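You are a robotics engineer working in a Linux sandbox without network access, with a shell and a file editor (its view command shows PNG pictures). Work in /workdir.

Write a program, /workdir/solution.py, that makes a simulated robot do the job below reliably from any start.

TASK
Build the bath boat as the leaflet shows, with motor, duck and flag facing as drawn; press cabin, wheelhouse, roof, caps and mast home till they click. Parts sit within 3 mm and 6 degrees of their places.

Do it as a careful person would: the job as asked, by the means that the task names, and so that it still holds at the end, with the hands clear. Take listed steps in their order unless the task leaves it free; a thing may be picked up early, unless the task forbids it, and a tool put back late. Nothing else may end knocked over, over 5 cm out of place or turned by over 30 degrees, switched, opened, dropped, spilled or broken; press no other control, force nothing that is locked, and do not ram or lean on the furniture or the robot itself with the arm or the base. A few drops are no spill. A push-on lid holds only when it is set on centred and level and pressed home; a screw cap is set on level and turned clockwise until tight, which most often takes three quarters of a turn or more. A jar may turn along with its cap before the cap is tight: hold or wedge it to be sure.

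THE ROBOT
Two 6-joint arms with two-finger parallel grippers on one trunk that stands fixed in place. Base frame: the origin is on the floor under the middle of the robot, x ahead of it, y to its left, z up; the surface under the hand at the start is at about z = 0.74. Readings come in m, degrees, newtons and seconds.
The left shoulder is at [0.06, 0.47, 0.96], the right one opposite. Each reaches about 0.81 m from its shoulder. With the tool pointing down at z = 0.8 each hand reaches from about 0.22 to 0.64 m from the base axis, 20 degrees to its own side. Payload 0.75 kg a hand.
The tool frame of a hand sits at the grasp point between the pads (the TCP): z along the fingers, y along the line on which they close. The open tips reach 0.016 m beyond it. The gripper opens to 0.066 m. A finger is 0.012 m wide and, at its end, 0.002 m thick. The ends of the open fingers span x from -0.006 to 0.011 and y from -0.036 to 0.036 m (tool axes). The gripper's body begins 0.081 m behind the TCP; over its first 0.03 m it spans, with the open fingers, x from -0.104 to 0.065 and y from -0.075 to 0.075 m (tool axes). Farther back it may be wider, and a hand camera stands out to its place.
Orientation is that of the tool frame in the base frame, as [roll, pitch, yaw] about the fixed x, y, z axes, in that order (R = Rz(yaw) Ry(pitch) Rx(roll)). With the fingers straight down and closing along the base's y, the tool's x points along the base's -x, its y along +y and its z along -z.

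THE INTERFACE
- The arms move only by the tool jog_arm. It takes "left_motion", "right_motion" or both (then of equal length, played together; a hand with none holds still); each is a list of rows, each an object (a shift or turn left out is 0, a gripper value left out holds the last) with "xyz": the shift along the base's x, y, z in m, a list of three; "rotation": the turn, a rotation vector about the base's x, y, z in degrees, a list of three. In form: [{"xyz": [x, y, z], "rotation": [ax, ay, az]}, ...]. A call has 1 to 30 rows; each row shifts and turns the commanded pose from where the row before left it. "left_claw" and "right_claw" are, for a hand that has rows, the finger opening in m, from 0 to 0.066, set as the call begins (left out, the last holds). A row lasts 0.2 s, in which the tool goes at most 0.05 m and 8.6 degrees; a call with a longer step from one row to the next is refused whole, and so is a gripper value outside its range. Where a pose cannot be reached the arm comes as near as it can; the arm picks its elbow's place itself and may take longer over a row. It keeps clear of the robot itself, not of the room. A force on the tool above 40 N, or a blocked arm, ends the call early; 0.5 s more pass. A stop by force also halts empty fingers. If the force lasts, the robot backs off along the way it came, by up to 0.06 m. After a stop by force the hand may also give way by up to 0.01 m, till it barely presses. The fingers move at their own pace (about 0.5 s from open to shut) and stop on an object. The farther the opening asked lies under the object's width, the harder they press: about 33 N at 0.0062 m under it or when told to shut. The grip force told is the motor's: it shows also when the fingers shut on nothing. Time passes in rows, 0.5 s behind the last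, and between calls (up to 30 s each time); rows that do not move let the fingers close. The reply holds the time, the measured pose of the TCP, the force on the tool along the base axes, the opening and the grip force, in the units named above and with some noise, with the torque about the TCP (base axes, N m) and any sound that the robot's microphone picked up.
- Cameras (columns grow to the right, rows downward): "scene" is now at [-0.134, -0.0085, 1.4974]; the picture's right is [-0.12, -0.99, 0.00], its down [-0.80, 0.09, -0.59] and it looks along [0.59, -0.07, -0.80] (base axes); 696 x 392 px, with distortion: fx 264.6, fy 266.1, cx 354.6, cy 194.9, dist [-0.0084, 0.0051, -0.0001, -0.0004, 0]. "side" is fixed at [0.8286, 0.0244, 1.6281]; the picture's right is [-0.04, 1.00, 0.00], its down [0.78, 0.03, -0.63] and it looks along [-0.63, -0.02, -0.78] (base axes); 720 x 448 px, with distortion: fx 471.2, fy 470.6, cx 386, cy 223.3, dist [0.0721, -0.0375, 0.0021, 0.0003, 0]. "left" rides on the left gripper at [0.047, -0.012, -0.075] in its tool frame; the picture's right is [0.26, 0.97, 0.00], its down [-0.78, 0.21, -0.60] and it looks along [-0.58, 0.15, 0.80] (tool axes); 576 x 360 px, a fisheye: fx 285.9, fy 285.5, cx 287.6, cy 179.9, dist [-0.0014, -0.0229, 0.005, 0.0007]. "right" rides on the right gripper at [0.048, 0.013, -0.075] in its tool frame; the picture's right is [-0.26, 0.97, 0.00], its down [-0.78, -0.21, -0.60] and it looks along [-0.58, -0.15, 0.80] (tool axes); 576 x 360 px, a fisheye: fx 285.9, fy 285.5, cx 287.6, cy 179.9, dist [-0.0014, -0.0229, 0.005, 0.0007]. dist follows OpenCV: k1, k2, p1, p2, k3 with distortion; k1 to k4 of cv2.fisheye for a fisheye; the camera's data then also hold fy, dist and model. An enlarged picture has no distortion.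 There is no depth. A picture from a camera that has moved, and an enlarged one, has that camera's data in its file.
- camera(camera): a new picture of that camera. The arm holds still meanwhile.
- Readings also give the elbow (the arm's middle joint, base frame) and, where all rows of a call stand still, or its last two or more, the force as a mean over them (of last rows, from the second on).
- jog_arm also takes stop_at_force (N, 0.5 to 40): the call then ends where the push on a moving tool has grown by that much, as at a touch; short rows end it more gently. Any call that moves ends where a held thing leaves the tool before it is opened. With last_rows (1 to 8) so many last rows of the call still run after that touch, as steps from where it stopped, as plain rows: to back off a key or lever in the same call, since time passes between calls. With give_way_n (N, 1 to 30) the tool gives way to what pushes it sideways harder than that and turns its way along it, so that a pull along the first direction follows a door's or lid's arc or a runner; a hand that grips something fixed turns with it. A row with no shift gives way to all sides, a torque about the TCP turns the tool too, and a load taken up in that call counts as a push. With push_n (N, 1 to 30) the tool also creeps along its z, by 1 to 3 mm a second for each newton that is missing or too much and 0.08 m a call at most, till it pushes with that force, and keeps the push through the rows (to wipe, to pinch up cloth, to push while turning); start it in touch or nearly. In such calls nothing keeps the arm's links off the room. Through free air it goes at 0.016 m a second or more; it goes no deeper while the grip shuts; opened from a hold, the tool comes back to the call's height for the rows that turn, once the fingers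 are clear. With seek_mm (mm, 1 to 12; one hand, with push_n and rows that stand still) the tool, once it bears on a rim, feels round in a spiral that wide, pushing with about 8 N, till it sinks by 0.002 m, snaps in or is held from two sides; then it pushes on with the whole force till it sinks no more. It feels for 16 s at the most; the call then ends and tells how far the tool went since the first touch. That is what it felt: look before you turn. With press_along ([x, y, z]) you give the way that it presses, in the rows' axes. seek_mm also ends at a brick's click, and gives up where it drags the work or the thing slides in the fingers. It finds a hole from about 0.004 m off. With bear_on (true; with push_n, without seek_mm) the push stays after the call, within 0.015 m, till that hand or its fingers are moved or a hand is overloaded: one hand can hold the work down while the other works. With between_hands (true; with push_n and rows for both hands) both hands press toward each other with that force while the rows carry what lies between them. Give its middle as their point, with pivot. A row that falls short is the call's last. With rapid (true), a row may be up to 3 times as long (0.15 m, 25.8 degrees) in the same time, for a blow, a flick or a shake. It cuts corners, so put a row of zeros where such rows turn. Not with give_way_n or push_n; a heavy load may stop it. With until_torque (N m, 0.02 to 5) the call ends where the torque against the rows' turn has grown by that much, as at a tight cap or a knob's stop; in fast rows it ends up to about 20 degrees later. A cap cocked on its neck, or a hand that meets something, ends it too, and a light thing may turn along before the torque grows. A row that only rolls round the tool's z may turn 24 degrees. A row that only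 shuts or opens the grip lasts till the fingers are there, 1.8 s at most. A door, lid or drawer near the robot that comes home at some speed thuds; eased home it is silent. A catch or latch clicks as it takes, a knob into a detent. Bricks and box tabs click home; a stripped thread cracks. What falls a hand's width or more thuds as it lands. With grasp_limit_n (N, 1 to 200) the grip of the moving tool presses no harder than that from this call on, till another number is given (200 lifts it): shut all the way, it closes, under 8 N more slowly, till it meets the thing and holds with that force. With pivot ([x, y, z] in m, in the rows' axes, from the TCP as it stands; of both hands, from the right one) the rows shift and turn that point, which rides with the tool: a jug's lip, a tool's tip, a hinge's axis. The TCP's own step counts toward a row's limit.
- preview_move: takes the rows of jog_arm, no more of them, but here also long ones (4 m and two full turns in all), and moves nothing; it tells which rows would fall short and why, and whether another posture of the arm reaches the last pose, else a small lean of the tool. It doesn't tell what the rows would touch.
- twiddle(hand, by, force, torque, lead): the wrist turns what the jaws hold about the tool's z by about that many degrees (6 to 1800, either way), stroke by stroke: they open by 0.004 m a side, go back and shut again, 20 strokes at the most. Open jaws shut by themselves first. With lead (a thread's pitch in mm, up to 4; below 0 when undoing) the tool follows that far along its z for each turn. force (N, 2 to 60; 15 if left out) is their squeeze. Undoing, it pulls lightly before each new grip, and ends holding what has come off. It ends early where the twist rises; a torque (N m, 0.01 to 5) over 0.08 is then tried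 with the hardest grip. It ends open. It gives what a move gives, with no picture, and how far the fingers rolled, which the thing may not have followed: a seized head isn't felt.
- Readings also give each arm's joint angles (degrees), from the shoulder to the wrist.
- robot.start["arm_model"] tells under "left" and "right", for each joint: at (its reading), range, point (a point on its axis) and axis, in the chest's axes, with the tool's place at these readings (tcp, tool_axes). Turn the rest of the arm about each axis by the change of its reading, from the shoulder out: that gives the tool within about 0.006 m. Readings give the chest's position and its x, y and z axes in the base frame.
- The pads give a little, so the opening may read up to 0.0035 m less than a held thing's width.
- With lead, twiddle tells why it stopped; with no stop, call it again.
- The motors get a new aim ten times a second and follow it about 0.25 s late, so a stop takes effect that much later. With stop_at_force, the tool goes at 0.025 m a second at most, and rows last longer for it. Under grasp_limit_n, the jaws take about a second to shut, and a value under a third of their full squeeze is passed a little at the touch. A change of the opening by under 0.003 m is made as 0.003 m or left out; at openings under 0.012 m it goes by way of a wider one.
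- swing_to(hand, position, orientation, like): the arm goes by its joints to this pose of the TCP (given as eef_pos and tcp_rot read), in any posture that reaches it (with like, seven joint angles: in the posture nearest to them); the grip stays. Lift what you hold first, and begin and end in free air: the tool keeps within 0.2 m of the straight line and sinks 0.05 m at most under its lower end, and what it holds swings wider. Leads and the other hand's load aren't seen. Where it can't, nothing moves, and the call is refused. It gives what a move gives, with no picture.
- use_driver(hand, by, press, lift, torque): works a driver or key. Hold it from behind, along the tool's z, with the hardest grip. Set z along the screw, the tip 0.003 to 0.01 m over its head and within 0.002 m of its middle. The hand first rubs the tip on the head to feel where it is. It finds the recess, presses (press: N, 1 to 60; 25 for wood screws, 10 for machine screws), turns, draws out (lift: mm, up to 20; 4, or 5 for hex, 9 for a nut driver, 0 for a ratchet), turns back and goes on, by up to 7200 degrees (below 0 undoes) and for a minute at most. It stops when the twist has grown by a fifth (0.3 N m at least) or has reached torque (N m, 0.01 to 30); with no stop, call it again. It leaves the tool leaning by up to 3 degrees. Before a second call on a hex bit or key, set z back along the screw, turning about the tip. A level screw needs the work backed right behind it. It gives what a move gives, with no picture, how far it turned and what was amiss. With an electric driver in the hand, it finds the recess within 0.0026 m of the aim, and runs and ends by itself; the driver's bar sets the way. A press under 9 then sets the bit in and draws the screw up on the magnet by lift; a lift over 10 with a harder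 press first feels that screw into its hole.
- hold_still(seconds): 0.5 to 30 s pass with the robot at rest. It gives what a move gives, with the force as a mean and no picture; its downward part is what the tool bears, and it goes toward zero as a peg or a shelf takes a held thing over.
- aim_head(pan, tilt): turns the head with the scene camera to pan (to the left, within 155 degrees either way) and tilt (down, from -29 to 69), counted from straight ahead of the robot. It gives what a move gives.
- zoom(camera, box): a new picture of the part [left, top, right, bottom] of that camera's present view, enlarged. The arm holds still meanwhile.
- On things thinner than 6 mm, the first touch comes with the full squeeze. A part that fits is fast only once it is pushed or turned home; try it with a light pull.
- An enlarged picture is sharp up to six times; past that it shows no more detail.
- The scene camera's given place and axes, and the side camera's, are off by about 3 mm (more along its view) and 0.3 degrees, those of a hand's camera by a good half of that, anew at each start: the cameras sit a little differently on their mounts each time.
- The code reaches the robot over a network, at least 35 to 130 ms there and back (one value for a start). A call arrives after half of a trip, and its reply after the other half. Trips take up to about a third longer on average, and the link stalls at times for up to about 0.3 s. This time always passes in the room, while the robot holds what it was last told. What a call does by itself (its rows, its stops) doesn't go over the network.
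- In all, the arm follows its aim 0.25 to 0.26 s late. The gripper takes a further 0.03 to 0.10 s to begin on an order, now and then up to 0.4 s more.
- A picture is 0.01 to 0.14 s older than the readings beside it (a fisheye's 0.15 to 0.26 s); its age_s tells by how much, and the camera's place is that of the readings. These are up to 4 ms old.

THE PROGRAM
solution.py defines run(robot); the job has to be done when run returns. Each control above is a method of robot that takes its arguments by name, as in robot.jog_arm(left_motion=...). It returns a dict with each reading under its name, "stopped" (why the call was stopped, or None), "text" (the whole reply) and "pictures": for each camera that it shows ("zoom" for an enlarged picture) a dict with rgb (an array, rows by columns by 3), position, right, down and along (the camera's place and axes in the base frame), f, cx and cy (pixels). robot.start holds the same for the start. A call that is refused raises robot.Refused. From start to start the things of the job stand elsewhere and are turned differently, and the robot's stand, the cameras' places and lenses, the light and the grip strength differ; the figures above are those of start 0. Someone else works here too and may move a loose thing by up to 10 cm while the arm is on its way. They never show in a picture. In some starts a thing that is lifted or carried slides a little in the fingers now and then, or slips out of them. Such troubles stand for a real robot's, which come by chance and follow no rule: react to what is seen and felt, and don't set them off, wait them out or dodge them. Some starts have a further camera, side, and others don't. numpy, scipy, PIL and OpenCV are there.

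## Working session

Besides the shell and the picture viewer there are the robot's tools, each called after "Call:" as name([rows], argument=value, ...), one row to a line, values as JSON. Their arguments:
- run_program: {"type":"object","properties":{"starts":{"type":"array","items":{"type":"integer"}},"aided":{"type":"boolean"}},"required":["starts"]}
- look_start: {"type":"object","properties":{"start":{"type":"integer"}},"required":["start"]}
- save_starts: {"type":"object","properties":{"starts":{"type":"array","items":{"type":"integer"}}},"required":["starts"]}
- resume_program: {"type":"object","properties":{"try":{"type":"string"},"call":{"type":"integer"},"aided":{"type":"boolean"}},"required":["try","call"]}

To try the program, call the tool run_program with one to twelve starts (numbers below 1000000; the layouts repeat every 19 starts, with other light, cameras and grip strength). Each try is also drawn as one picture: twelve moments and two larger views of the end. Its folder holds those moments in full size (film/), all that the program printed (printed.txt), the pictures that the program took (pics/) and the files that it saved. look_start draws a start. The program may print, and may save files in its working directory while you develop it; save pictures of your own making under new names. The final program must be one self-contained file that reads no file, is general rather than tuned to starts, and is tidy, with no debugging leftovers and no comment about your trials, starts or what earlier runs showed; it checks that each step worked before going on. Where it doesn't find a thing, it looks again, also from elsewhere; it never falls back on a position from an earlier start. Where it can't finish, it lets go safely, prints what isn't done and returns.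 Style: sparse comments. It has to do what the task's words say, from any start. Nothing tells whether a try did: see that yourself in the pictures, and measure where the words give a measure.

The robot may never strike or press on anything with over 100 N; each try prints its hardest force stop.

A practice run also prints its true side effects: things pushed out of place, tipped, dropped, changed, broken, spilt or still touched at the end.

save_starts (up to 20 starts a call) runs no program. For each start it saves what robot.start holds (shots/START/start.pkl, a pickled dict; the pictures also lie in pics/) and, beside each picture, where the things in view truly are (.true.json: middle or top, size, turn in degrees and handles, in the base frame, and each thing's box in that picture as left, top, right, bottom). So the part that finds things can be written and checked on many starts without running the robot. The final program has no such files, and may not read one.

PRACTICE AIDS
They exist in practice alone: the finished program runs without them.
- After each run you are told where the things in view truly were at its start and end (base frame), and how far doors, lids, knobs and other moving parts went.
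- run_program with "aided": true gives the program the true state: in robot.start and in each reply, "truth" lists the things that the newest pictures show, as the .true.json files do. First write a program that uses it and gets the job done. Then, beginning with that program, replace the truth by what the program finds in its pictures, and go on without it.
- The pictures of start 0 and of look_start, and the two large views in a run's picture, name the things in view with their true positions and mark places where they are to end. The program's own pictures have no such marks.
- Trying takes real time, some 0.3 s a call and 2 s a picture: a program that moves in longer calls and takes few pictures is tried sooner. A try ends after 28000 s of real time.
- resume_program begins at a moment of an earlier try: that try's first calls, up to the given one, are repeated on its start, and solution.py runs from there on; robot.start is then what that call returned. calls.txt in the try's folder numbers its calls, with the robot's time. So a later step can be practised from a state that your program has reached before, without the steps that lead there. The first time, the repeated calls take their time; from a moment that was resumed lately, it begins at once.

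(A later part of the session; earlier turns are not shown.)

```bash
cd /workdir && cat src/o_eyes.py src/l_belief.py
```

```text
# ---------------------------------------------------------------- keeping track of the things

SEARCH_ORDER = (HULL, DECK, WHEEL, CABIN, ROOF, MOTOR, CAP, CAP, RING, DUCK, MAST, WHEELHOUSE, FUNNEL, FUNNEL, BALLAST)


def model_doubt(sight, size):
    """How far a fit may be off for the shapes being a little wrong: most along the line of sight."""
    along, shape = np.outer(unit(sight), unit(sight)), 0.12 * MM / size
    shift = (0.1 * MM + 0.001 * norm(sight)) ** 2 * np.eye(3) + (norm(sight) * (0.002 + shape)) ** 2 * along
    return block_diag(shift, (0.1 * DEG + shape) ** 2 * np.eye(3))


def in_line(view, body, others):
    """Those of the others that may hide part of a body."""
    eye = view.T[:3, 3]
    sight, size = middle(*body) - eye, body[0].radius
    hiding = []
    for shape, T in others:
        other = middle(shape, T) - eye
        cones = sum(math.asin(min(1, r / norm(v))) for r, v in ((size, sight), (shape.radius, other)))
        if shape in FINGERS.values() or (angle(sight, other) < cones and norm(other) - shape.radius < norm(sight) + size):
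            hiding.append((shape, T))
    return hiding


def visible_share(view, bodies, hiding):
    uv, z = view.project(apply(bodies[0][1], surface(bodies[0][0], 6)))
    inside = float((view.holds(uv) & (z > 0.02)).mean())
    if inside < 0.03:
        return 0.0
    alone, amid = (len(Drawing(view, bodies + others, len(bodies), 40).inside(9999)[0]) for others in ([], hiding))
    return inside * amid / max(alone, 1)


def convincing(fit):
    return fit.length >= 30 and fit.edges > 0.3 and (fit.score > 0.36 or fit.edges > 0.35)


def refuted(fit):
    return fit.length >= 30 and fit.edges < (0.24 if fit.paint < -0.8 else 0.15)


class Bench:
    """The two arms and the things on the table, as far as the cameras have shown them."""

    def __init__(self, robot):
        self.robot, self.belief = robot, Belief()
        self.arms = [Arm(robot, self.belief, name) for name in ("left", "right")]
        self.things = [Thing(self.belief, kind) for kind in SEARCH_ORDER]
        self.hull, self.furniture, self.boards = self.things[0], [(STAND, np.eye(4))], []
        self.caution, self.given_up = 20, []

    @property
    def fixtures(self):
        return self.furniture + [board.body for board in self.boards]

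    def bodies(self, *without):
        held = [arm.held for arm in self.arms]
        return self.fixtures + [t.body for t in self.things if t.placed and t not in without and t not in held]

    def relief(self, *without):
        return Relief(self.bodies(*without))

    def group(self, thing):
        """A thing and all that is built firmly onto it; the deck has play on its posts."""
        firm = [t for t in self.things if t.parent is thing and t.built and t.kind is not DECK]
        return [thing] + [member for t in firm for member in self.group(t)]

    def inside(self, P):
        return self.between_boards.find_simplex(P[..., :2]) >= 0

    def park(self, arm):
        if not arm.parked:
            goal = pose([0.25, 0.46 * arm.side, 1.08], DOWN)
            arm.fly(goal, self.relief() if self.boards else Relief([(STAND, np.eye(4)), (UNSEEN, np.eye(4))]), self.caution)
            arm.parked = True

    def fly(self, arm, goal, descent=0.0):
        self.park(self.arms[arm is self.arms[0]])
        arm.fly(goal, self.relief(), self.caution, descent)

    def overview(self):
        """A sharp picture of the table from the head, with the arms out of the way."""
        for arm in self.arms:
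            self.park(arm)
        self.robot.aim_head(pan=0, tilt=52)
        whole = View(self.robot.camera(camera="scene")["pictures"]["scene"])
        uv = whole.project(np.array(list(itertools.product((0.18, 0.72), (-0.62, 0.62), (0.74, 0.8)))))[0]
        tile = whole.size // 6
        low, high = np.maximum(uv.min(0), 0), np.minimum(uv.max(0), whole.size) - tile
        xs, ys = (np.linspace(a, b, math.ceil((b - a) / (n - 3)) + 1).astype(int) for a, b, n in zip(low, high, tile))
        boxes = [[int(v) for v in (x, y, x + tile[0], y + tile[1])] for y in ys for x in xs]
        return View(stitched([self.robot.zoom(camera="scene", box=box)["pictures"]["zoom"] for box in boxes]))

    def survey(self):
        view = self.overview()
        self.search(view, self.hull, region(0.17, 0.56, -0.62, 0.62))
        for kind, side in zip(BOARDS, (1, -1)):
            fit = find(view, kind, self.bodies(), region(0.17, 0.5, *sorted((0.1 * side, 0.55 * side))), 3)
            if fit is None or fit.edges < 0.2:
                raise Trouble("the parts boards are not in sight")
            self.boards.append(Thing(self.belief, kind))
            self.boards[-1].reset(pose([*fit.T[:2, 3], TABLE], rz(heading(fit.T))), doubts(4, 0.1, 0.02, 1))
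        self.centre = np.mean([board.T[:3, 3] for board in self.boards], 0)
        self.between_boards = Delaunay(np.vstack([apply(board.T, board.shape.convex)[:, :2] for board in self.boards]))
        for kind, offset in ((LEAFLET, (0.3, 0, 0)), (TRAY, (0.29, 0.4, 0)), (TRAY, (0.29, -0.4, 0))):
            T = fit_near(view, kind, self.centre + offset, self.bodies()).T
            self.furniture.append((kind.shape, pose([*T[:2, 3], TABLE], rz(heading(T)))))
        for thing in self.things:
            if not thing.known:
                self.search(view, thing, self.near_boards(0.0))

    def near_boards(self, more):
        x, y, _ = self.centre
        return region(max(0.17, x - 0.14 - more), x + 0.21 + more, y - 0.53 - more, y + 0.53 + more)

    def search(self, view, thing, allowed, least=0.4):
        others = [t.body for t in self.things if t.known and t is not thing and not t.rides_on(thing)]
        others += [finger.body for arm in self.arms for finger in arm.fingers]
        kind, load = thing.kind, [t for t in self.things if t.rides_on(thing)]
        if load:
            kind = Kind(kind.name, merged([(t.shape, inv(thing.T) @ t.T) for t in [thing, *load]]), kind.paint, kind.grips)
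        fit = find(view, kind, self.fixtures + others, allowed, wrong=thing.wrong)
        if fit and fit.score > least and fit.edges > 0.25:
            self.put_at(thing, fit.T)
        elif fit and fit.score > (thing.hunch[0] if thing.hunch else 0.25):
            thing.hunch = fit.score, fit.T

    def put_at(self, thing, T):
        if thing is self.hull:
            thing.reset(pose([*T[:2, 3], TABLE], rz(heading(T))), doubts(5, 3, 0.5, 3))
        else:
            thing.reset(T, doubts(5, 4, 6, 6))
        thing.known = thing.placed = True
        thing.rested = thing.sure = False
        thing.hunch, thing.facing = None, 0.0
        self.rest(thing)

    def lose(self, thing):
        if not thing.sure:
            thing.wrong.append(thing.middle)
        thing.hand_over(None)
        thing.known = False

    def rest(self, thing):
        """Takes in that a loose thing touches the ground, and lies flat on it where it can."""
        if thing.rested or thing.parent:
            return
        T, H, P = thing.T, thing.relative_to(None), self.belief.P
        points = apply(T, thing.shape.convex)
        unsure = max(math.sqrt(b.relative_to(thing)[k] @ P @ b.relative_to(thing)[k]) for k in (0, 1)
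                     for b in [min(self.boards, key=lambda b: norm(b.middle - thing.middle))]) if self.boards else 0
        heights = np.array([ground(points, self.fixtures, sign * (0.001 + unsure)) for sign in (-1, 1)])
        flat = levelled(thing.kind, -T[2, :3])
        upright = abs(flat[2]) > 0.5
        axes = np.array([unit(np.cross(T[:3, 2], EZ))] if thing.kind.rolls and not upright else [EX, EY])
        turn = axes @ rotvec(align(T[:3, :3] @ flat, -EZ))
        wobble = math.sqrt(np.diag(axes @ H[3:] @ P @ H[3:].T @ axes.T).max())
        even = np.ptp(heights) == 0 or thing is self.hull
        lies_flat = norm(turn) < 15 * DEG if even else norm(turn) < 2.5 * DEG and wobble < 1.2 * DEG
        if lies_flat and (upright or thing.kind not in (DUCK, MAST)):
            height = TABLE if thing is self.hull else heights.max()
            rise = height + ((thing.shape.convex - thing.shape.middle) @ flat).max() - thing.middle[2]
            rows, residual = np.vstack([H[2], axes @ H[3:]]), np.r_[rise, turn]
            spread = np.array([0.25 * MM] + [0.1 * DEG + 0.1 * MM / thing.shape.radius] * len(axes))
        elif even or (wobble < 2 * DEG and norm(turn) > 4 * DEG):
            k = points[:, 2].argmin()
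            if np.ptp(heights[:, k]) > 0 and points[k, 2] > TABLE + 0.004:
                return
            rows = (lever(points[k] - thing.middle) @ H)[2:3]
            residual, spread = np.array([heights[0, k] - points[k, 2]]), np.array([0.5 * MM + wobble * thing.shape.radius / 2])
        else:
            return
        if np.all(residual ** 2 < 12 * (np.diag(rows @ P @ rows.T) + 4 * spread ** 2)):
            self.belief.observe(rows, residual, spread)
            thing.rested = len(rows) > 1 or wobble < DEG

    def track(self, view, camera, group, hiding, beat=0.0):
        """Fits a rigid group to a hand's picture and, if that convinces, takes it into the belief."""
        rough = None
        while True:
            view.T, bodies = camera.T, [t.body for t in group]
            others = in_line(view, bodies[0], [t.body for t in hiding])
            centre = middle(*bodies[0])
            H = lever(centre) @ (group[0].jacobian() - camera.jacobian())
            doubt = H @ self.belief.P @ H.T + model_doubt(centre - view.T[:3, 3], bodies[0][0].radius)
            outline = Drawing(view, bodies + others, len(bodies), 60).outline(60)
            if len(outline.P) < 12:
                return rough
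            J = sensitivity(view, *outline.locate(view), centre)
            reach, guess = 6 if rough else 2.5 * math.sqrt(np.percentile(((J @ doubt) * J).sum(1), 80)), None
            if reach > 16:
                small = view.reduced(min(reach / 16, 8))
                guess = best_shift(small, bodies, others, 18)[1][0][1]
                reach = min(reach, 4 * view.f / small.f + 6)
            fit = Fit(view, bodies, doubt, others, max(reach, 6), guess)
            fit.taken = convincing(fit) and fit.edges > beat and fit.change @ fit.prior @ fit.change < 60
            if not fit.taken:
                return rough or fit
            final = rough or (guess is None and norm(fit.change[:3]) < 2 * MM and norm(fit.change[3:]) < 2 * DEG)
            self.belief.absorb(H, doubt, fit, final)
            if final:
                return fit
            rough = fit

    def hiding(self, arm, group):
        elsewhere = [other.held for other in self.arms if other is not arm]
        return arm.fingers + [t for t in self.things if t.known and t not in group + elsewhere]

    def look(self, arm, *focus):
        """Takes a picture with a hand's camera and follows up the things in it. Returns those that were recognised."""
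        self.view = view = arm.photo()
        eye, seen = view.T[:3, 3], []
        if not arm.held and arm.width > 0.06 and self.caution:
            self.track(view, arm.camera, arm.fingers, [])
        near = [t for t in self.things if t.known and norm(t.middle - eye) < 0.3 + t.shape.radius
                and (t in focus or not t.parent or (t.kind is DECK and t.built))]
        for thing in sorted(near, key=lambda t: (t.parent is not None, t in focus and t is not self.hull,
                                                 -t.shape.radius / norm(t.middle - eye))):
            if thing.known and self.follow_up(view, arm, thing, thing in focus):
                seen.append(thing)
                self.rest(thing)
        for board in self.boards if seen and self.caution else ():
            if norm(board.middle - eye) < 0.35:
                self.track(view, arm.camera, [board], self.hiding(arm, []))
        for thing in seen:
            self.rest(thing)
        return seen

    def follow_up(self, view, arm, thing, wanted):
        """Brings a thing's pose up to date; one that is plainly not there counts as lost."""
        view.T, group = arm.camera.T, self.group(thing)
        hiding = self.hiding(arm, group)
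        share = visible_share(view, [t.body for t in group], in_line(view, thing.body, [t.body for t in hiding]))
        fit = share > (0.04 if wanted or thing is self.hull else 0.5) and self.track(view, arm.camera, group, hiding)
        if not fit:
            return False
        plain = share > (0.25 if wanted or thing is self.hull else 0.75)
        if not fit.taken and (wanted or (plain and (refuted(fit) or convincing(fit)))):
            fit = self.find_again(view, arm, thing, fit) or fit
        if not fit.taken:
            if plain and refuted(fit) and not thing.built and thing is not arm.held:
                self.lose(thing)
        elif share > 0.7 and not thing.built and thing.kind is DUCK:
            self.check_facing(view, arm, thing, fit)
        elif share > 0.7 and not thing.built and (wanted or not thing.sure):
            self.check_twins(view, arm, thing, fit)
        return fit.taken

    def find_again(self, view, arm, thing, first):
        """Looks more widely round the place where a thing was expected."""
        group = self.group(thing)
        hiding, beat = self.hiding(arm, group), 0.0 if convincing(first) else first.edges + 0.08
        if thing is arm.held:
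            strays = [np.diag(np.square([4 * MM, MM, 4 * MM, 4 * DEG, 14 * DEG, 4 * DEG]))]
        elif thing is self.hull:
            strays = [doubts(6, 0.3, 0.3, 3), doubts(20, 0.3, 0.3, 10)]
        else:
            strays = [doubts(1.5, 0.5, 0.5, 3) if thing.built else doubts(4, 3, 5, 8)]
        for doubt in strays:
            before = self.belief.P.copy()
            thing.loosen(doubt)
            fit = self.track(view, arm.camera, group, hiding, beat)
            if fit and fit.taken:
                thing.rested = False
                return fit
            self.belief.P = before
        if thing not in (self.hull, arm.held) and not thing.built:
            view.T = arm.camera.T
            fit = fit_near(view, thing.kind, thing.middle, self.fixtures + [t.body for t in hiding])
            if fit.edges > max(0.4, beat) and fit.score > 0.5 and apart(thing.shape, fit.T, [t.body for t in hiding]):
                self.put_at(thing, fit.T)
                return self.track(view, arm.camera, group, hiding)

    def turn_to(self, view, arm, thing, T):
        thing.local, thing.rested = thing.local @ inv(thing.T) @ T, False
        thing.loosen(doubts(1.5, 1.5, 4, 8))
        self.track(view, arm.camera, [thing], self.hiding(arm, [thing]))

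    def check_twins(self, view, arm, thing, fit):
        view.T = arm.camera.T
        fit = Fit(view, [thing.body], doubts(1.5, 1.5, 4, 12), fit.others, 6)
        best = best_twin(view, thing.kind, fit, doubts(1.5, 1.5, 4, 12), fit.others, 0.06 if thing.sure else 0.02)
        if best is not fit:
            self.turn_to(view, arm, thing, best.T)
        thing.sure = thing.sure or norm(thing.middle - view.T[:3, 3]) < 0.2

    def check_facing(self, view, arm, duck, fit):
        """The beak is small and often hidden, so what the pictures say of it is added up."""
        view.T = arm.camera.T
        duck.facing = 0.9 * duck.facing + beak_evidence(view, duck.T, fit.others)
        best = duck.facing.argmax()
        if duck.facing[best] > duck.facing[[-1, 0, 1]].max() + 0.02:
            duck.facing = np.roll(duck.facing, -best)
            self.turn_to(view, arm, duck, duck.T @ DUCK_TURNS[best])
        duck.sure = duck.sure or norm(duck.middle - view.T[:3, 3]) < 0.2

    def vantage(self, arm, target, away, turn=None):
        """A pose from which a hand's camera sees a spot from so far away, and what it costs."""
        yaws = np.arange(0, 360, 15) * DEG
        sight = apply(arm.mount, away * unit([0, -0.12, 1]))
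        T = np.array([pose(target - rz(yaw) @ DOWN @ sight, rz(yaw) @ DOWN) for yaw in yaws])
        cost = posture_cost(arm.tool, T) + (0 if turn is None else 1 - np.cos(yaws - turn))
        cost[self.relief().clearance(placed(T, arm.points(WIDE)), 15 + self.caution)[0] < (15 + self.caution) * MM] = np.inf
        return T[cost.argmin()], cost.min()

    def tour(self, more=0.0):
        """Each hand looks over its side of the table, which also tells how it truly sits."""
        spots = ((0.0, 0.0, 1.0), (0.1, 0.2, 2.6), (0.1, 0.42, 0.8), (-0.04, 0.4, -1.2), (-0.04, 0.2, 0.0))
        for arm in self.arms:
            for x, y, turn in spots:
                target = self.centre + [x, y * arm.side, 0] if y or not self.hull.known else self.hull.middle
                T, cost = self.vantage(arm, target, 0.27, -turn * arm.side)
                if np.isfinite(cost) and not arm.held:
                    self.fly(arm, T)
                    arm.grip(WIDE)
                    self.look(arm)
                    for thing in self.things:
                        if not thing.known:
                            self.view.T = arm.camera.T
                            self.search(self.view, thing, self.near_boards(more), 0.55)
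                    if more and all(t.known for t in self.things):
                        return

    def locate(self, *wanted):
        """Looks for lost things from the head and, if one of the wanted is still missing, with the hands."""
        lost = [t for t in self.things if not t.known]
        if any(t in wanted or t not in self.given_up for t in lost):
            view = self.overview()
            for thing in lost:
                self.search(view, thing, self.near_boards(0.1))
        if not all(t.known for t in wanted):
            self.tour(0.1)
        for thing in lost:
            if not thing.known and thing.hunch:
                self.put_at(thing, thing.hunch[1])
        self.given_up = [t for t in lost if not t.known]
        for thing in wanted:
            if not thing.known:
                thing.wrong = []
                raise Trouble(f"the {thing.name} is not in sight")


# ---------------------------------------------------------------- what is believed to be where

def lever(p):
    """Takes a motion (shift of the origin, turn) to the same motion told at the point p."""
    M = np.eye(6)
    M[:3, 3:] = -skew(p)
    return M


class Belief:
    """A Kalman filter over the errors of all frames: the arms' joints, the cameras and the things."""

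    def __init__(self):
        self.frames, self.P = [], np.zeros((0, 0))

    def add(self, frame, doubt):
        self.frames.append(frame)
        self.P = block_diag(self.P, doubt)
        return slice(len(self.P) - 6, len(self.P))

    def shift(self, x):
        for frame in self.frames:
            frame.correct(x[frame.slot])

    def observe(self, H, residual, spread):
        gain = self.P @ H.T @ np.linalg.inv(H @ self.P @ H.T + np.diag(np.square(spread)))
        self.shift(gain @ residual)
        self.narrow(gain @ H @ self.P)

    def absorb(self, H, doubt, fit, final=True):
        gain = self.P @ H.T @ np.linalg.inv(doubt)
        self.shift(gain @ fit.change)
        if final:
            self.narrow(gain @ (doubt - np.linalg.inv(fit.information + np.linalg.inv(doubt))) @ gain.T)

    def narrow(self, gained):
        self.P -= (gained + gained.T) / 2


class Frame:
    """A pose within its parent, whose error is a shift of its pivot and a turn about that, in the parent's axes."""

    def __init__(self, belief, local, doubt, parent=None, pivot=(0, 0, 0)):
        self.belief, self.local, self.parent, self.pivot = belief, local, parent, np.array(pivot, float)
        self.slot = belief.add(self, doubt)

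    @property
    def T(self):
        return self.parent.T @ self.local if self.parent else self.local

    def own_jacobian(self):
        R = self.parent.T[:3, :3] if self.parent else np.eye(3)
        return lever(-apply(self.T, self.pivot)) @ block_diag(R, R)

    def jacobian(self):
        J = self.parent.jacobian() if self.parent else np.zeros((6, len(self.belief.P)))
        J[:, self.slot] = self.own_jacobian()
        return J

    def correct(self, error):
        p = apply(self.local, self.pivot)
        self.local = pose(p + error[:3], rot(error[3:])) @ pose(-p) @ self.local

    def relative_to(self, other):
        return lever(apply(self.T, self.pivot)) @ (self.jacobian() - (other.jacobian() if other else 0))

    def loosen(self, doubt):
        self.belief.P[self.slot, self.slot] += doubt

    def reset(self, T, doubt, parent=None):
        self.parent, self.local = parent, inv(parent.T) @ T if parent else T
        P = self.belief.P
        P[self.slot], P[:, self.slot] = 0, 0
        self.loosen(doubt)

    def hand_over(self, parent):
        T, J = self.T, self.jacobian() - (parent.jacobian() if parent else 0)
        self.parent, self.local = parent, inv(parent.T) @ T if parent else T
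        A = np.eye(len(self.belief.P))
        A[self.slot] = np.linalg.solve(self.own_jacobian(), J)
        self.belief.P = A @ self.belief.P @ A.T


class Tool(Frame):
    """A hand's true pose: the joint readings plus an offset each, on a base that stands a little off."""

    def __init__(self, belief, kin):
        self.kin, self.q, self.offsets = kin, np.zeros(6), np.zeros(6)
        base = Frame(belief, np.eye(4), doubts(2, 2, 0.5, 1), pivot=kin.shoulder)
        super().__init__(belief, np.eye(4), np.diag(np.square(np.array([1, 1.2, 1.5, 2.5, 2.5, 2.5]) * DEG)), base)

    def read(self, q):
        self.loosen(np.eye(6) * (0.035 * DEG) ** 2 * norm(q - self.q) / (30 * DEG))
        self.q = q
        self.local = self.kin.forward(q + self.offsets)

    def own_jacobian(self):
        _, axes, points = self.kin.chain(self.q + self.offsets)
        axes, points = axes @ self.parent.T[:3, :3].T, apply(self.parent.T, points)
        return np.vstack([np.cross(points, axes).T, axes.T])

    def correct(self, error):
        self.offsets = self.offsets + error
        self.local = self.kin.forward(self.q + self.offsets)

    def at(self, q):
        return self.parent.T @ self.kin.forward(q + self.offsets)

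    def joints_for(self, T):
        return self.kin.solve(inv(self.parent.T) @ T) - self.offsets


class Thing(Frame):
    """known: it is where it is believed to be. placed: it has been seen at all. sure: no twin pose is likelier."""

    def __init__(self, belief, kind):
        super().__init__(belief, np.eye(4), np.eye(6), pivot=kind.shape.middle)
        self.kind, self.shape, self.name = kind, kind.shape, kind.name
        self.known = self.placed = self.sure = self.rested = self.built = self.snapped = False
        self.hunch, self.wrong, self.facing = None, [], 0.0

    def rides_on(self, other):
        return self.parent is other or (isinstance(self.parent, Thing) and self.parent.rides_on(other))

    def loosen(self, doubt):
        axis = self.local[:3, 2] * (self.kind.folds == 24)
        keep = block_diag(np.eye(3), np.eye(3) - np.outer(axis, axis))
        super().loosen(keep @ doubt @ keep)

    @property
    def body(self):
        return self.shape, self.T

    @property
    def middle(self):
        return middle(self.shape, self.T)
```

```bash
cd /workdir && cat src/c_parts.py hooks.py ck.py lg.sh sm.py exp/all.py mk.sh
```

```text
# ---------------------------------------------------------------- the kit

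def hull_shape():
    half = [(-80, -42), (55.4, -42), (85.5, -35), (110.5, -19)]
    outline = np.array(half + [(125.4, 0)] + [(x, -y) for x, y in half[::-1]])
    pockets = [rect(-47.1, -13.1, -13, 13), circle(12, 18.2)]
    s = Shape().loft([level(outline, 0), level(outline, 30)], BLUE)
    s.cover(outline, 30, BLUE, pockets).cover(outline, 0, BLUE, up=False)
    for pocket in pockets:
        s.loft([level(pocket, 30), level(pocket, 14)], BLUE).cover(pocket, 14, BLUE)
    for x, y in itertools.product((-56.9, 40.9), (-21.7, 21.7)):
        s.prism([(square(2.95, x, y), 30), (square(2.95, x, y), 34.2), (square(1.5, x, y), 37.3)], BLUE)
    s.lathe([(7.8, 30), (7.8, 46.3), (4.4, 46.3), (4.4, 30), (0, 30)], BLUE, pose([90.4, 0, 0]))
    for y in ((-32.1, -26.2), (26.2, 32.1)):
        s.box(-125.7, -80, *y, 12.8, 31.1, BLUE)
        for foot, tip in (((-125.7, -116.2), (-125.7, -119)), ((-108.9, -99.5), (-106.1, -99.5))):
            s.prism([(rect(*foot, *y), 31.1), (rect(*foot, *y), 40.1), (rect(*tip, *y), 45.3)], BLUE)
    rail = outline + 0.55 * unit(outline - np.c_[np.minimum(outline[:, 0], 70), np.zeros(9)])
    rail[[0, -1], 0] += 1.5
    for a, b in zip(rail, rail[1:]):
        s.lathe([(1.2, 0), (1.2, norm(b - a))], WHITE, pose([*a, 22.3], align(EZ, np.r_[b - a, 0])), n=12)
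    return s


def motor_shape():
    body = rect(-16, 16, -12, 12)
    gear = circle(1, n=24) * np.where(np.arange(24) % 2, 7.1, 5.8)[:, None] - [7, 0]
    s = Shape().prism([(rect(-14.5, 14.5, -10.5, 10.5), 0), (body, 3), (body, 30)], GREEN)
    return s.loft([level(gear, 30), level(gear, 32.3), level(0 * gear - [7, 0], 32.3)], WHITE)


def ballast_shape():
    return Shape().lathe([(0, 0), (9.5, 0), (11, 1.5), (11, 28.8), (9.5, 30.3), (0, 30.3)], STEEL)


def wheel_shape():
    s = Shape().lathe([(5.5, -19), (5.5, 19)], RED, n=16)
    for T in (None, pose(R=rx(math.pi))):
        s.lathe([(0, 19.1), (27, 19.1), (27, 22), (0, 22)], RED, T, n=40)
        s.lathe([(3, 22), (3, 34.5), (2.4, 35), (0, 35)], STEEL, T, n=16)
    for k in range(8):
        s.box(4, 26, -1, 1, -19.1, 19.1, RED, pose(R=rz(k * 45 * DEG)))
    return s


def cabin_shape():
    outer, inner = rect(-55, 55, -28, 28), rect(-52.3, 52.3, -25.3, 25.3)
    s = Shape().loft([level(inner, 23), level(inner, 0), level(outer, 0), level(outer, 26)], WHITE)
    s.cover(outer, 26, WHITE).cover(inner, 23, WHITE, up=False)
    for x in (-40, -10):
        s.lathe([(3.9, 26), (3.9, 78), (2.8, 79.2), (0, 79.2)], WHITE, pose([x, 0, 0]), n=20)
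    for x, side in itertools.product(range(-40, 41, 20), (1, -1)):
        s.lathe([(5, 0), (0, 0)], NAVY, pose([x, side * 28.2, 13], rx(-side * 90 * DEG)), n=16)
    return s


def deck_shape():
    corners = np.repeat([[52, 23], [-52, 23], [-52, -23], [52, -23]], 5, 0)
    a = (np.arange(20) // 5 + np.arange(20) % 5 / 4) * 90 * DEG
    outline = corners + 6 * np.c_[np.cos(a), np.sin(a)]
    holes = [circle(4.5, x, n=20) for x in (-40, -10)]
    s = Shape().loft([level(outline, 0), level(outline, 8)], BROWN, smooth=True)
    s.cover(outline, 8, BROWN, holes).cover(outline, 0, BROWN, holes, up=False)
    for hole in holes:
        s.loft([level(hole, 8), level(hole, 0)], BROWN)
    s.prism([(square(13.8, 34), 8), (square(13.8, 34), 11.9), (square(12.4, 34), 13.9)], BROWN)
    return s.lathe([(3, 13.9), (3, 20.8), (1.7, 22), (0, 22)], BROWN, pose([34, 0, 0]), n=16)


def duck_shape():
    s = Shape().lathe([(0, 9), (3.4, 9), (3.4, 1), (4.4, 0), (8.4, 0), (8.4, 1)], YELLOW, n=24)
    s.lathe([(8.4, 1), (8.4, 8.5), (8, 12), (5.6, 14.6), (4, 15)], YELLOW, smooth=True, n=24)
    s.lathe([(4, 14.5), (6.8, 16.5), (7.3, 19), (6.8, 21.6), (4.2, 24.8)], YELLOW, smooth=True, n=24)
    s.lathe([(0, 24.8), (5.4, 24.8), (5.4, 27.1), (0, 27.1)], WHITE, n=24)
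    for y in (-3.6, 3.6):
        s.lathe([(0, -1), (0.8, -0.5), (0.8, 0.5), (0, 1)], BLACK, pose([5.85, y, 21.2]), smooth=True, n=8)
    return s.box(5, 10.8, -2.8, 2.8, 17.2, 19.3, ORANGE)


def wheelhouse_shape():
    s = Shape()
    for low, high in ((0, 16), (36.2, 42)):
        s.loft([level(square(a), z) for a, z in ((14.25, low), (17, low), (17, high), (14.25, high), (14.25, low))], WHITE)
    for k in range(4):
        s.box(13.1, 17, 13.1, 17, 16, 36.2, WHITE, pose(R=rz(k * 90 * DEG)))
    return s


def roof_shape():
    s = Shape().prism([(square(20), 6.4), (square(20), 13.8), (square(18.8), 15)], RED)
    return s.prism([(square(12.5), 0), (square(14), 2), (square(14), 6.4)], RED)


def funnel_shape():
    profile = [(5.2, 0), (11, 0), (11, 12.85), (11, 23.15), (11, 36), (5.2, 36), (4.4, 35), (4.4, 1), (5.2, 0)]
    return Shape().lathe(profile, lambda k, _: RED if k == 2 else BLACK)


def cap_shape():
    profile = [(0, 9.5), (4.2, 9.5), (4.2, 1), (5.2, 0), (12, 0), (12, 12.4), (11.6, 12.9), (7.9, 12.9), (0, 12.9)]
    return Shape().lathe(profile, lambda k, _: BLACK if k == 7 else ORANGE)


def ring_shape():
    profile = [(13.67 + 5.07 * math.cos(a), 5.05 + 5.07 * math.sin(a)) for a in np.arange(17) * 22.5 * DEG]
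    return Shape().lathe(profile, lambda _, i: WHITE if i % 9 < 3 else ORANGE, smooth=True, n=36)


def mast_shape():
    flag = np.array([[-3.6, 70.4], [-3.6, 90], [-28.1, 80]])
    s = Shape().lathe([(0, 0), (2.6, 0), (3.9, 1.2), (3.9, 38), (8.5, 38), (8.5, 52), (3.9, 52),
                       (3.9, 91.4), (3.3, 92), (0, 92)], WHITE, n=20)
    return s.prism([(flag, -0.85), (flag, 0.85)], GREEN, pose(R=rx(90 * DEG)))


def board_shape(rails):
    s = Shape().box(-135, 135, -125, 125, 0, 8, GREY)
    if rails:
        return s.box(50, 100, 88, 92, 8, 14, GREY).box(50, 100, 48, 52, 8, 14, GREY)
    return s.lathe([(8.5, 8), (8.5, 24), (4.5, 24), (4.5, 8)], GREY, pose([93, -86, 0]), n=16)


def tray_shape():
    s = Shape().box(-130, 130, -84, 84, 0, 8, WHITE)
    for y in (-63, -21, 21, 63):
        s.box(-103, -72, y - 7, y + 7, 8, 20, ANY)
    return s


def leaflet_shape():
    return Shape().prism([(rect(0, 3, -210, 210), z) for z in range(0, 298, 27)], WHITE, pose([0, 0, 1.5], ry(30 * DEG)))


# A finger's sections: z, then from and to along the tool's x, and outward from its pad.
FINGER = np.array([(-81, -12, 30, 6, 27), (-61, -22, 31, 6, 28), (-56, -24, 32.5, 6, 28), (-51, -23, 28.5, 6, 28),
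                   (-46, -22, 23.5, 6, 28), (-41, -21.2, 20.2, 5.5, 27), (-25, -15.6, 17.0, 3.96, 19.86),
                   (16, -1.2, 8.85, 0, 1.55)])


def finger_shape(side):
    s = Shape().prism([(rect(a, b, *sorted((side * c, side * d))), z) for z, a, b, c, d in FINGER], HAND)
    s.box(-22, 5, *sorted((side * 6, side * 28)), -81, -56, HAND).done()
    s.edges = s.edges[s.points[s.edges[:, :2], 2].min(1) > -0.026]
    s.creased = np.zeros(len(s.edges), bool)
    return s


def slab(profile, y0, y1):
    """A block of the hand, from its outline in the tool's x and z."""
    outline = np.array(profile, float)
    outline = outline[ConvexHull(outline).vertices]
    return Shape().prism([(outline, -y1), (outline, -y0)], HAND, pose(R=rx(90 * DEG))).done()


FINGERS = {side: finger_shape(side) for side in (1, -1)}
HOUSING = [slab([(-27, -81), (40, -81), (46, -108), (-32, -108)], -77, 77),
           slab([(-36, -108), (24, -108), (30, -210), (-30, -210)], -30, 30),
           slab([(-102, -97), (-112, -121), (-72, -143), (-33, -136), (-33, -120)], -24, 24)]
LENS = {side: slab([(57, -68), (67, -84), (48, -100), (38, -84)], -13 * side - 14, -13 * side + 14) for side in (1, -1)}
TABLE_TOP = Shape().box(0, 1200, -1000, 1000, 700, 739, WOOD).done()
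UNSEEN = Shape().box(178, 800, -800, 800, 700, 860, ANY).done()
STAND = Shape().box(-240, 178, -605, 605, 600, 835, HAND).done()


def tipped(lean, side=0):
    """The direction, in a part's own axes, that points down when it lies so."""
    return rz(side * DEG) @ np.array([math.sin(lean * DEG), 0, -math.cos(lean * DEG)])


def about(point, R):
    return pose(np.multiply(point, MM), R) @ pose(np.multiply(point, -MM))


class Grip:
    """Where the fingertips pinch a part, along which line, and how wide it is there."""

    def __init__(self, point, axis, width, builds=True, cost=0.0):
        self.point, self.axis, self.width = np.multiply(point, MM), np.array(axis, float), width * MM
        self.builds, self.cost = builds, cost


def all_round(z, width, **more):
    return [Grip([0, 0, z], rz(a * DEG) @ EY, width, **more) for a in range(0, 180, 15)]


def both_ways(z, along_x, along_y, **more):
    return [Grip([0, 0, z], EX, along_x, **more), Grip([0, 0, z], EY, along_y, **more)]


class Kind:
    """rests: how it can lie, best way first. folds: turns about z in which it looks the same, and in which it fits.

    twins: turns after which it looks nearly the same."""

    def __init__(self, name, shape, paint, grips=(), rests=((0, 0),), folds=(1, 1), flips=False, twins=()):
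        self.name, self.shape, self.paint, self.grips = name, shape.done(), paint, grips
        self.rests = [tipped(*rest) for rest in rests]
        self.folds, self.twins, self.rolls = folds[0], twins, len(grips) >= 12
        self.fits = [pose(R=rz(2 * math.pi * k / folds[1])) for k in range(folds[1])]
        if flips:
            self.fits += [S @ about(self.shape.middle / MM, rx(math.pi)) for S in self.fits]


def spins(*degrees):
    return [pose(R=rz(a * DEG)) for a in degrees]


SIDES = [(90, a) for a in range(0, 360, 90)]
HULL = Kind("hull", hull_shape(), BLUE,
            [Grip([-2.4, 0, 24], EX, 21.4)] + [Grip([18.2, y, 24], EY, 32, cost=0.5) for y in (-26, 26)])
MOTOR = Kind("motor", motor_shape(), GREEN, both_ways(21.5, 32, 24) + both_ways(16, 32, 24, builds=False),
             [(0, 0), *SIDES, (180, 0)],
             twins=[about([0, 0, 15], ry(a * 90 * DEG) @ rz(b * math.pi)) for a in range(4) for b in (0, 1)][1:])
BALLAST = Kind("ballast", ballast_shape(), STEEL,
               all_round(21.5, 22) + all_round(8.5, 22) + all_round(15, 22, builds=False),
               [(0, 0), (90, 0)], (24, 24), True)
WHEEL = Kind("paddle wheel", wheel_shape(), RED,
             [Grip(rz(a * DEG) @ [19.5, 0, 0], EZ, 44) for a in range(0, 360, 15)]
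             + all_round(29, 6, builds=False) + all_round(-29, 6, builds=False),
             [(90, 0), (90, 22), (26, 0), (26, 22)], (8, 24), True, spins(15, 30))
CABIN = Kind("cabin", cabin_shape(), WHITE,
             [Grip([0, 0, 14], EY, 56)] + [Grip([-25, 0, z], EX, 37.8, builds=False) for z in (40, 52)],
             [(0, 0), (90, 90), (90, 270)], twins=spins(180))
DECK = Kind("deck", deck_shape(), BROWN, [Grip([x, 0, 5], EY, 58, cost=abs(x) / 20) for x in (0, -20, 20)]
            + [Grip([34, 0, 19.3], rz(a * DEG) @ EX, 6, builds=False) for a in (0, -25, 25)],
            twins=spins(180))
DUCK = Kind("duck", duck_shape(), YELLOW, all_round(6, 16.6) + all_round(9, 16.6, builds=False),
            [(0, 0)] + [(97, a) for a in range(60, 301, 60)])
DUCK_TURNS = spins(*range(0, 360, 5))
WHEELHOUSE = Kind("wheelhouse", wheelhouse_shape(), WHITE, both_ways(10, 34, 34), [(0, 0), (90, 0), (180, 0)], (4, 4),
                  twins=[about([0, 0, 21], rx(math.pi))])
ROOF = Kind("roof", roof_shape(), RED, both_ways(10.5, 40, 40), [(0, 0), (90, 0), (180, 0)], (4, 4))
FUNNEL = Kind("funnel", funnel_shape(), BLACK, all_round(22, 22) + all_round(14, 22), [(0, 0), (90, 0)], (24, 24), True)
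CAP = Kind("cap", cap_shape(), ORANGE, all_round(6, 24) + all_round(9, 24, cost=0.3),
           [(0, 0), (90, 0), (180, 0)], (24, 24))
RING = Kind("life ring", ring_shape(), ORANGE, all_round(5, 36.4) + all_round(6.3, 36.4, cost=1.0), [(0, 0)], (4, 24), True, spins(30, 60))
MAST = Kind("mast", mast_shape(), WHITE,
            all_round(45, 17) + [grip for z in (27, 61) for grip in all_round(z, 7.8, builds=False, cost=1.0)],
            [(90, a) for a in (80, 110, 250, 280)], twins=spins(*range(40, 360, 40)))
BOARDS = [Kind("board", board_shape(rails), GREY) for rails in (True, False)]
TRAY = Kind("cable tray", tray_shape(), WHITE)
LEAFLET = Kind("leaflet", leaflet_shape(), WHITE)


class Seat:
    """Where a part belongs on its mate, and whether it clicks.

    Heights above that: entry, where it first touches; caught, where it is surely in; clear, where it has room."""

    def __init__(self, kind, mate, place, entry, clicks=False, R=None, clear=0, bite=2.8):
        self.kind, self.mate, self.local, self.clicks = kind, mate, pose(np.multiply(place, MM), R), clicks
        self.entry, self.caught, self.clear = entry * MM, (entry - bite) * MM, max(entry, clear) * MM


STEPS = [Seat(MOTOR, HULL, (-30.1, 0, 14), 16), Seat(BALLAST, HULL, (18.2, 0, 14), 16),
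         Seat(WHEEL, HULL, (-112.5, 0, 34.1), 14, R=rx(90 * DEG)), Seat(CABIN, HULL, (-8, 0, 30), 7.5, True, clear=16, bite=4.3),
         Seat(DECK, CABIN, (0, 0, 26), 53), Seat(DUCK, DECK, (34, 0, 14), 8),
         Seat(WHEELHOUSE, DECK, (34, 0, 8), 6, True, clear=24), Seat(ROOF, WHEELHOUSE, (0, 0, 35.6), 6.4, True),
         Seat(FUNNEL, CABIN, (-40, 0, 34), 45), Seat(FUNNEL, CABIN, (-10, 0, 34), 45),
         Seat(CAP, CABIN, (-40, 0, 70), 9.2, True), Seat(CAP, CABIN, (-10, 0, 70), 9.2, True),
         Seat(RING, HULL, (90.4, 0, 30), 16), Seat(MAST, HULL, (90.4, 0, 30), 16, True)]


# ---- dev hooks
import pickle, time, traceback, os
from PIL import Image
np.set_printoptions(precision=2, suppress=True, linewidth=220)
LOG = open("log.txt", "w")
STATE = dict(n=0, calls=0, fits=[], reply=None)
def log(*a): print(f"[{STATE['calls']}]", *a, file=LOG, flush=True)
class Proxy:
    def __init__(s, robot): s._r = robot; s.start = robot.start; s.Refused = robot.Refused
    def __getattr__(s, name):
        f = getattr(s._r, name)
        def call(**k):
            STATE['calls'] += 1
            r = f(**k); STATE['reply'] = r
            if name == 'jog_arm':
                known = ('time_s', 'left_', 'right_', 'chest', 'head pan', 'left joints', 'right joints')
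                extra = [l for l in r['text'].split('\n') if not l.startswith(known)]
                if extra or r['stopped']: log('   TEXT', r['stopped'], extra)
            return r
        return call
def wrap_method(cls, name, after=None, before=None):
    old = getattr(cls, name)
    def new(self, *a, **k):
        if before: before(self, *a, **k)
        r = old(self, *a, **k)
        if after: after(self, r, *a, **k)
        return r
    setattr(cls, name, new)
def mmdeg(d): return np.round(d[:3] / MM, 1).tolist(), np.round(d[3:] / DEG, 1).tolist()
def after_follow(s, r, path, pace=0.04, touching=False):
    e = gap(s.kin.forward(path[-1]), s.kin.forward(s.tool.q))
    log(f"  {s.name[0]} go p{np.round(s.tool.T[:3, 3], 4).tolist()} off", *mmdeg(e), 'F', np.round(s.force).astype(int).tolist(), f'w{s.width * 1000:.1f}',
        'T' * touching, 'q', np.round(s.tool.q / DEG).astype(int).tolist() if pace > .02 else ''.join('-0+'[int(round(t)) + 1] for t in s.taken))
wrap_method(Arm, 'follow', after_follow)
SENDS = []
def before_send(s, orders, **k): STATE['pre'] = (s.order, s.tool.q, s.sag, time.process_time())
def after_send(s, r, orders, **k): SENDS.append(dict(arm=s.name, call=STATE['calls'], pre=STATE['pre'], orders=np.array(orders), q=s.tool.q, force=s.force, t=STATE['reply']['time_s'], held=s.held and s.held.name, opts=k, want=STATE.pop('want', None)))
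wrap_method(Arm, 'send', after_send, before_send)
wrap_method(Arm, 'follow', None, lambda s, path, pace=0.04, touching=False: STATE.update(want=(path[-1], touching, pace)))
wrap_method(Arm, 'grip', lambda s, r, w: log(f"  {s.name[0]} grip {w * 1000:.1f} -> {s.width * 1000:.1f} F", np.round(s.force).astype(int).tolist(), STATE['reply'][s.name + '_finger_force']))
def after_track(s, fit, view, camera, group, hiding, beat=0):
    if fit is None: return
    name = getattr(group[0], 'name', 'fingers')
    STATE['fits'].append((name, fit, view.project(fit.outline.P)[0] if False else fit.outline.locate(fit.drawing.view)[1] * view.f / fit.drawing.view.f, group))
    log(f"    fit {name:12} {'ok ' if fit.taken else 'BAD'} e{fit.edges:.2f} p{fit.paint:.1f} n{fit.length} m{fit.change @ fit.prior @ fit.change:.0f}", *mmdeg(fit.change))
wrap_method(Bench, 'track', after_track)
def before_look(s, arm, *focus):
    STATE['fits'] = []; STATE['n'] += 1; log(f"  LOOK {STATE['n']} {arm.name[0]}", [t.name for t in focus])
    STATE['t0'] = time.process_time()
TRUE = {'hull': 'toy boat hull', 'motor': 'clockwork motor', 'ballast': 'ballast weight', 'paddle wheel': 'paddle wheel', 'cabin': 'boat cabin', 'deck': 'upper deck', 'duck': 'duck captain', 'wheelhouse': 'wheelhouse', 'roof': 'wheelhouse roof', 'funnel': 'boat funnel', 'cap': 'funnel cap', 'life ring': 'toy life ring', 'mast': 'flag mast'}
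def after_look(s, seen, arm, *focus):
    view = s.view; view.T = arm.camera.T
    im = np.ascontiguousarray(view.rgb).copy()
    im = cv2.resize(im, None, fx=1.5, fy=1.5, interpolation=cv2.INTER_CUBIC)
    taken = {id(g[0]): f.taken for _, f, _, g in STATE['fits']}
    items = [t for t in s.things if t.known and t is not s.arms[arm is s.arms[0]].held] + arm.fingers
    for t in items:
        if visible_share(view, [t.body], []) == 0: continue
        o = Drawing(view, [t.body] + in_line(view, t.body, [u.body for u in items if u is not t]), 1, 200).outline(120)
        col = {True: (0, 255, 0), False: (255, 0, 0), None: (0, 255, 255)}[taken.get(id(t))]
        for p in (view.project(o.P)[0] + .5) * 1.5 - .5:
            cv2.circle(im, (int(p[0] * 16), int(p[1] * 16)), 10, col, -1, cv2.LINE_AA, 4)
    cv2.putText(im, f"{STATE['n']} {arm.name} call {STATE['calls']}", (3, 16), 0, 0.6, (255, 255, 0), 2)
    Image.fromarray(im).save(f"look{STATE['n']:03d}.jpg", quality=88)
    pickle.dump(dict(T=view.T, f=view.f, centre=view.centre, arm=arm.name, width=arm.width, tool=arm.tool.T, q=arm.tool.q, call=STATE['calls'],
                     jpg=cv2.imencode('.png', view.rgb)[1], truth=STATE['reply'].get('truth'), held=arm.held and s.things.index(arm.held),
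                     things=[(t.name, t.T, t.known, t.built) for t in s.things]), open(f"look{STATE['n']:03d}.pkl", 'wb'))
    tr = STATE['reply'].get('truth') or []
    for t in set(focus) & set(seen):
        c = [u for u in tr if u['name'] == TRUE[t.name]]
        H = t.relative_to(arm.tool); sd = np.sqrt(np.diag(H @ s.belief.P @ H.T))
        u = min(c, key=lambda u: norm(u['centre'] - t.middle)) if c else None
        log(f"    = {t.name} at", np.round(t.middle, 4).tolist(), f"yaw {heading(t.T) / DEG:.1f} tilt {angle(t.T[:3, 2], EZ) / DEG:.1f} sd", *mmdeg(sd),
            *(['true', u['centre'], u['yaw'], u['tilt']] if u else []))
    if s.caution: log('    offsets', arm.tool.offsets / DEG, 'cam', *mmdeg(gap(arm.mount, arm.camera.local)), f"cpu {time.process_time() - STATE['t0']:.1f}")
wrap_method(Bench, 'look', after_look, before_look)
wrap_method(Bench, 'search', lambda s, r, view, t, *a: log('  search', t.name, t.known, np.round(t.middle, 3).tolist(), f"tilt {angle(t.T[:3, 2], EZ) / DEG:.0f}"))
wrap_method(Bench, 'find_again', lambda s, r, view, arm, t, first: log('    find_again', t.name, bool(r and r.taken)))
wrap_method(Bench, 'lose', None, lambda s, t: log('LOSE', t.name))
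wrap_method(Bench, 'turn_to', None, lambda s, v, a, t, T: log('    turn_to', t.name, *mmdeg(gap(t.T, T))))
def after_overview(s, view): Image.fromarray(view.rgb).save(f"over{STATE['calls']:04d}.jpg", quality=85)
wrap_method(Bench, 'overview', after_overview)
_trouble = Trouble.__init__
def trouble_init(s, *a): log('TROUBLE', *a); _trouble(s, *a)
Trouble.__init__ = trouble_init
def after_plan(s, m, part, seat):
    if not m: return log('NOPLAN', part.name)
    log(f"PLAN {part.name} {m.arm.name} final {m.final} cost {m.cost:.1f} lean {angle((part.T @ m.grasp)[:3, 2], -EZ) / DEG:.0f}->{angle((m.goal @ m.grasp)[:3, 2], -EZ) / DEG:.0f} w{m.width * 1000:.0f} goal", np.round(m.goal[:3, 3], 3).tolist(), 'hold' * bool(s.hold), f't {STATE["reply"]["time_s"] if "time_s" in STATE["reply"] else 0}')
if 'Builder' in globals():
    wrap_method(Builder, 'next_move', after_plan)
    wrap_method(Builder, 'pick', None, lambda s, p, m: log('PICK', p.name))
    wrap_method(Builder, 'insert', lambda s, r, p, *a: log('PUT done, snapped', p.snapped), lambda s, p, m, seat: log('PUT', p.name))
    wrap_method(Builder, 'set_down', None, lambda s, p, m: log('SETDOWN', p.name))
    wrap_method(Builder, 'let_go', None, lambda s: log('LETGO'))
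    wrap_method(Builder, 'dragged', None, lambda s, pl: log('  DRAG', np.round(pl.offset / MM, 1).tolist()))
    wrap_method(Builder, 'sits', lambda s, r, p, seat: log('SITS', p.name, r, *mmdeg(s.misfit(p, seat))))
    wrap_method(Builder, 'install', lambda s, r, seat: STATE.setdefault('done', []).append(seat.kind.name))
    wrap_method(Placing, '__init__', lambda s, r, *a: STATE.update(placing=s))
    wrap_method(Builder, 'release', None, lambda s, pl: (log(f'  RELEASE at {pl.height * 1000:.1f}'), STATE.update(placing=None)))
    def hh(s): return f"h {STATE['placing'].height * 1000:.1f}" if STATE.get('placing') and s.held else ''
    def lateral(s): return mmdeg(np.r_[STATE['placing'].offset, s.miss(*STATE['placing'].aim(0), s.tool.q)[0][3:]])
    def after_steer(s, r, goal, point=np.zeros(3), *a, **k):
        if r: log('      miss', *mmdeg(s.miss(goal, point, s.tool.q)[0]), hh(s))
    wrap_method(Arm, 'steer', after_steer)
    wrap_method(Arm, 'press', lambda s, r, f: log(f'  press {f}', np.round(s.force, 1).tolist(), hh(s), lateral(s), f'w{s.width * 1000:.1f}', 'CLICK' * s.clicked))
    wrap_method(Arm, 'shake', lambda s, r, p, f: log(f'  shake {f}', np.round(s.force).tolist(), hh(s), lateral(s), 'CLICK' * s.clicked))
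    wrap_method(Builder, 'engage', lambda s, r, pl: log('  ENGAGED aside', pl.aside / MM), lambda s, pl: log(f'  ENGAGE entry {pl.entry * 1000:.1f}'))
    # checkpoints
    import io
    def singletons():
        d = {}
        for n, v in globals().items():
            if isinstance(v, (Kind, Shape, type)) : d[n] = v
            if isinstance(v, Kind): d[n + '.shape'] = v.shape
        for i, v in enumerate(BOARDS): d[f'B{i}'] = v; d[f'B{i}.shape'] = v.shape
        return d
    def save_state(s, name):
        ids = {id(v): n for n, v in singletons().items()}; ids[id(s.robot)] = 'robot'
        class P(pickle.Pickler):
            def persistent_id(self, o): return ids.get(id(o))
        view, s.view = getattr(s, 'view', None), None
        with open(name, 'wb') as f: P(f).dump((s, STATE['calls'], STATE['n'], STATE.get('step')))
        s.view = view
    def load_state(name, robot):
        d = singletons(); d['robot'] = robot
        class U(pickle.Unpickler):
            def persistent_load(self, n): return d[n]
        s, STATE['calls'], STATE['n'], STATE['step'] = U(open(name, 'rb')).load()
        return s
    def before_install(s, seat):
        STATE['step'] = STEPS.index(seat); log(f"STEP {STATE['step']} {seat.kind.name} call {STATE['calls']}")
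        try: save_state(s, f"ck{STATE['step']:02d}.pkl")
        except Exception as e: log('no checkpoint', repr(e))
    wrap_method(Builder, 'install', None, before_install)
    def after_held(s, r, arm, part, mate=None):
        if arm.held and STATE.get('placing'): log('    in hand', *mmdeg(gap(inv(s.hold.grasp), arm.held.local)), 'offset', np.round(STATE['placing'].offset / MM, 1).tolist(), f"tilt {STATE['placing'].tilt / DEG:.1f}")
    wrap_method(Builder, 'inspect', after_held)
for extra in globals().get('MORE_HOOKS', []): extra()
_run = run
def run(robot):
    t0 = time.time()
    try: _run(Proxy(robot))
    except Exception: log(traceback.format_exc()); print(traceback.format_exc()[-700:])
    pickle.dump(SENDS, open('sends.pkl', 'wb'))
    print(f"done {len(STATE.get('done', []))} calls {STATE['calls']} looks {STATE['n']} real {time.time() - t0:.0f}s cpu {time.process_time():.0f}s")
import pickle, sys, os, glob, numpy as np
G = {'__name__': 'sol'}
src = ''.join(open(f).read() for f in sorted(glob.glob('/workdir/src/*.py')))
exec(compile(src, 'sol', 'exec'), G); globals().update({k: v for k, v in G.items() if not k.startswith('__')})
np.set_printoptions(precision=2, suppress=True, linewidth=200)
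def load(run, step):
    d = {'robot': None}
    for n, v in G.items():
        d[n] = v
        if isinstance(v, Kind): d[n + '.shape'] = v.shape
    for i, v in enumerate(BOARDS): d[f'B{i}'] = v; d[f'B{i}.shape'] = v.shape
    class U(pickle.Unpickler):
        def persistent_load(self, n): return d[n]
    return U(open(f'/workdir/runs/{run}/ck{step:02d}.pkl', 'rb')).load()[0]
#!/bin/bash
# lg.sh run from to : log lines between two calls
awk -v a=$2 -v b=$3 '{n=substr($1,2)+0; if(n>=a&&n<=b)print}' /workdir/runs/$1/log.txt | sed -e 's/, / /g' -e 's/-0\.0\b/0/g' -e 's/\b0\.0\b/0/g' -e 's/  */ /g'
import sys,re
for run in sys.argv[1:]:
    print('==',run); steps=[['start',0,[]]]; last=0
    for l in open(f'runs/{run}/log.txt'):
        m=re.match(r'\[(\d+)\] +(.*)',l)
        if not m: steps[-1][2].append(l.strip()[:80]); continue
        prev=t if last else ''; n,t=int(m[1]),m[2]; last=n; ev=steps[-1][2]
        if t.startswith('STEP'): steps.append([' '.join(t.split()[1:-2]),n,[]])
        elif t.startswith('TROUBLE'):
            x='!'+re.sub(r'the |is not in place.*','',t[8:])[:44]
            if not(ev and ev[-1].endswith(x)): ev.append(f'{n}{x}')
        elif t.startswith('PLAN'):
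            q=re.search(r'(left|right) final (\w+) cost (\S+) lean (\S+)',t); ev.append(f"{'F' if q[2]=='True' else 'S'}{q[1][0]}{q[3]}({q[4]})")
        elif t.startswith(('LOSE','LETGO')): ev.append(f'{n}{t}')
        elif t.startswith('shake'): ev.append('~')
        elif t.startswith('ENGAGED') and re.search('[1-9]',t): ev.append('peck')
        elif t.startswith('press') and 'CLICK' in t and not t.startswith('press 3 '): ev.append('snap@'+t.split()[1])
        elif t.startswith('TEXT') and 'snap' not in t and not t.startswith('TEXT None'): ev.append(f'{n}[{t[5:60]}]')
        elif t.startswith('SITS') and 'False' in t and not prev.startswith('PLAN'): ev.append('nosit'+t[t.index('['):].replace(' ',''))
    for (a,n,ev),m in zip(steps,[s[1] for s in steps[1:]]+[last]): (len(ev)>3 or any(c in ' '.join(ev) for c in '![L')) and print(f'{a} @{n}+{m-n}:',' '.join(ev).replace('~ ','~').replace(' in its seat','').replace(' in fingers','')[:300])
def build(self):
    self.survey(); self.tour(); self.caution = 0; self.berth()
    for seat in STEPS:
        try: self.install(seat)
        except Trouble as t:
            print("FAILED", t)
            if self.hold or seat.kind in (CABIN, DECK): raise
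Builder.build=build
#!/bin/bash
# dev build: pieces, an optional override, hooks
cd /workdir; cat src/*.py $1 hooks.py > solution.py; python -c "import ast;ast.parse(open('solution.py').read())"
```

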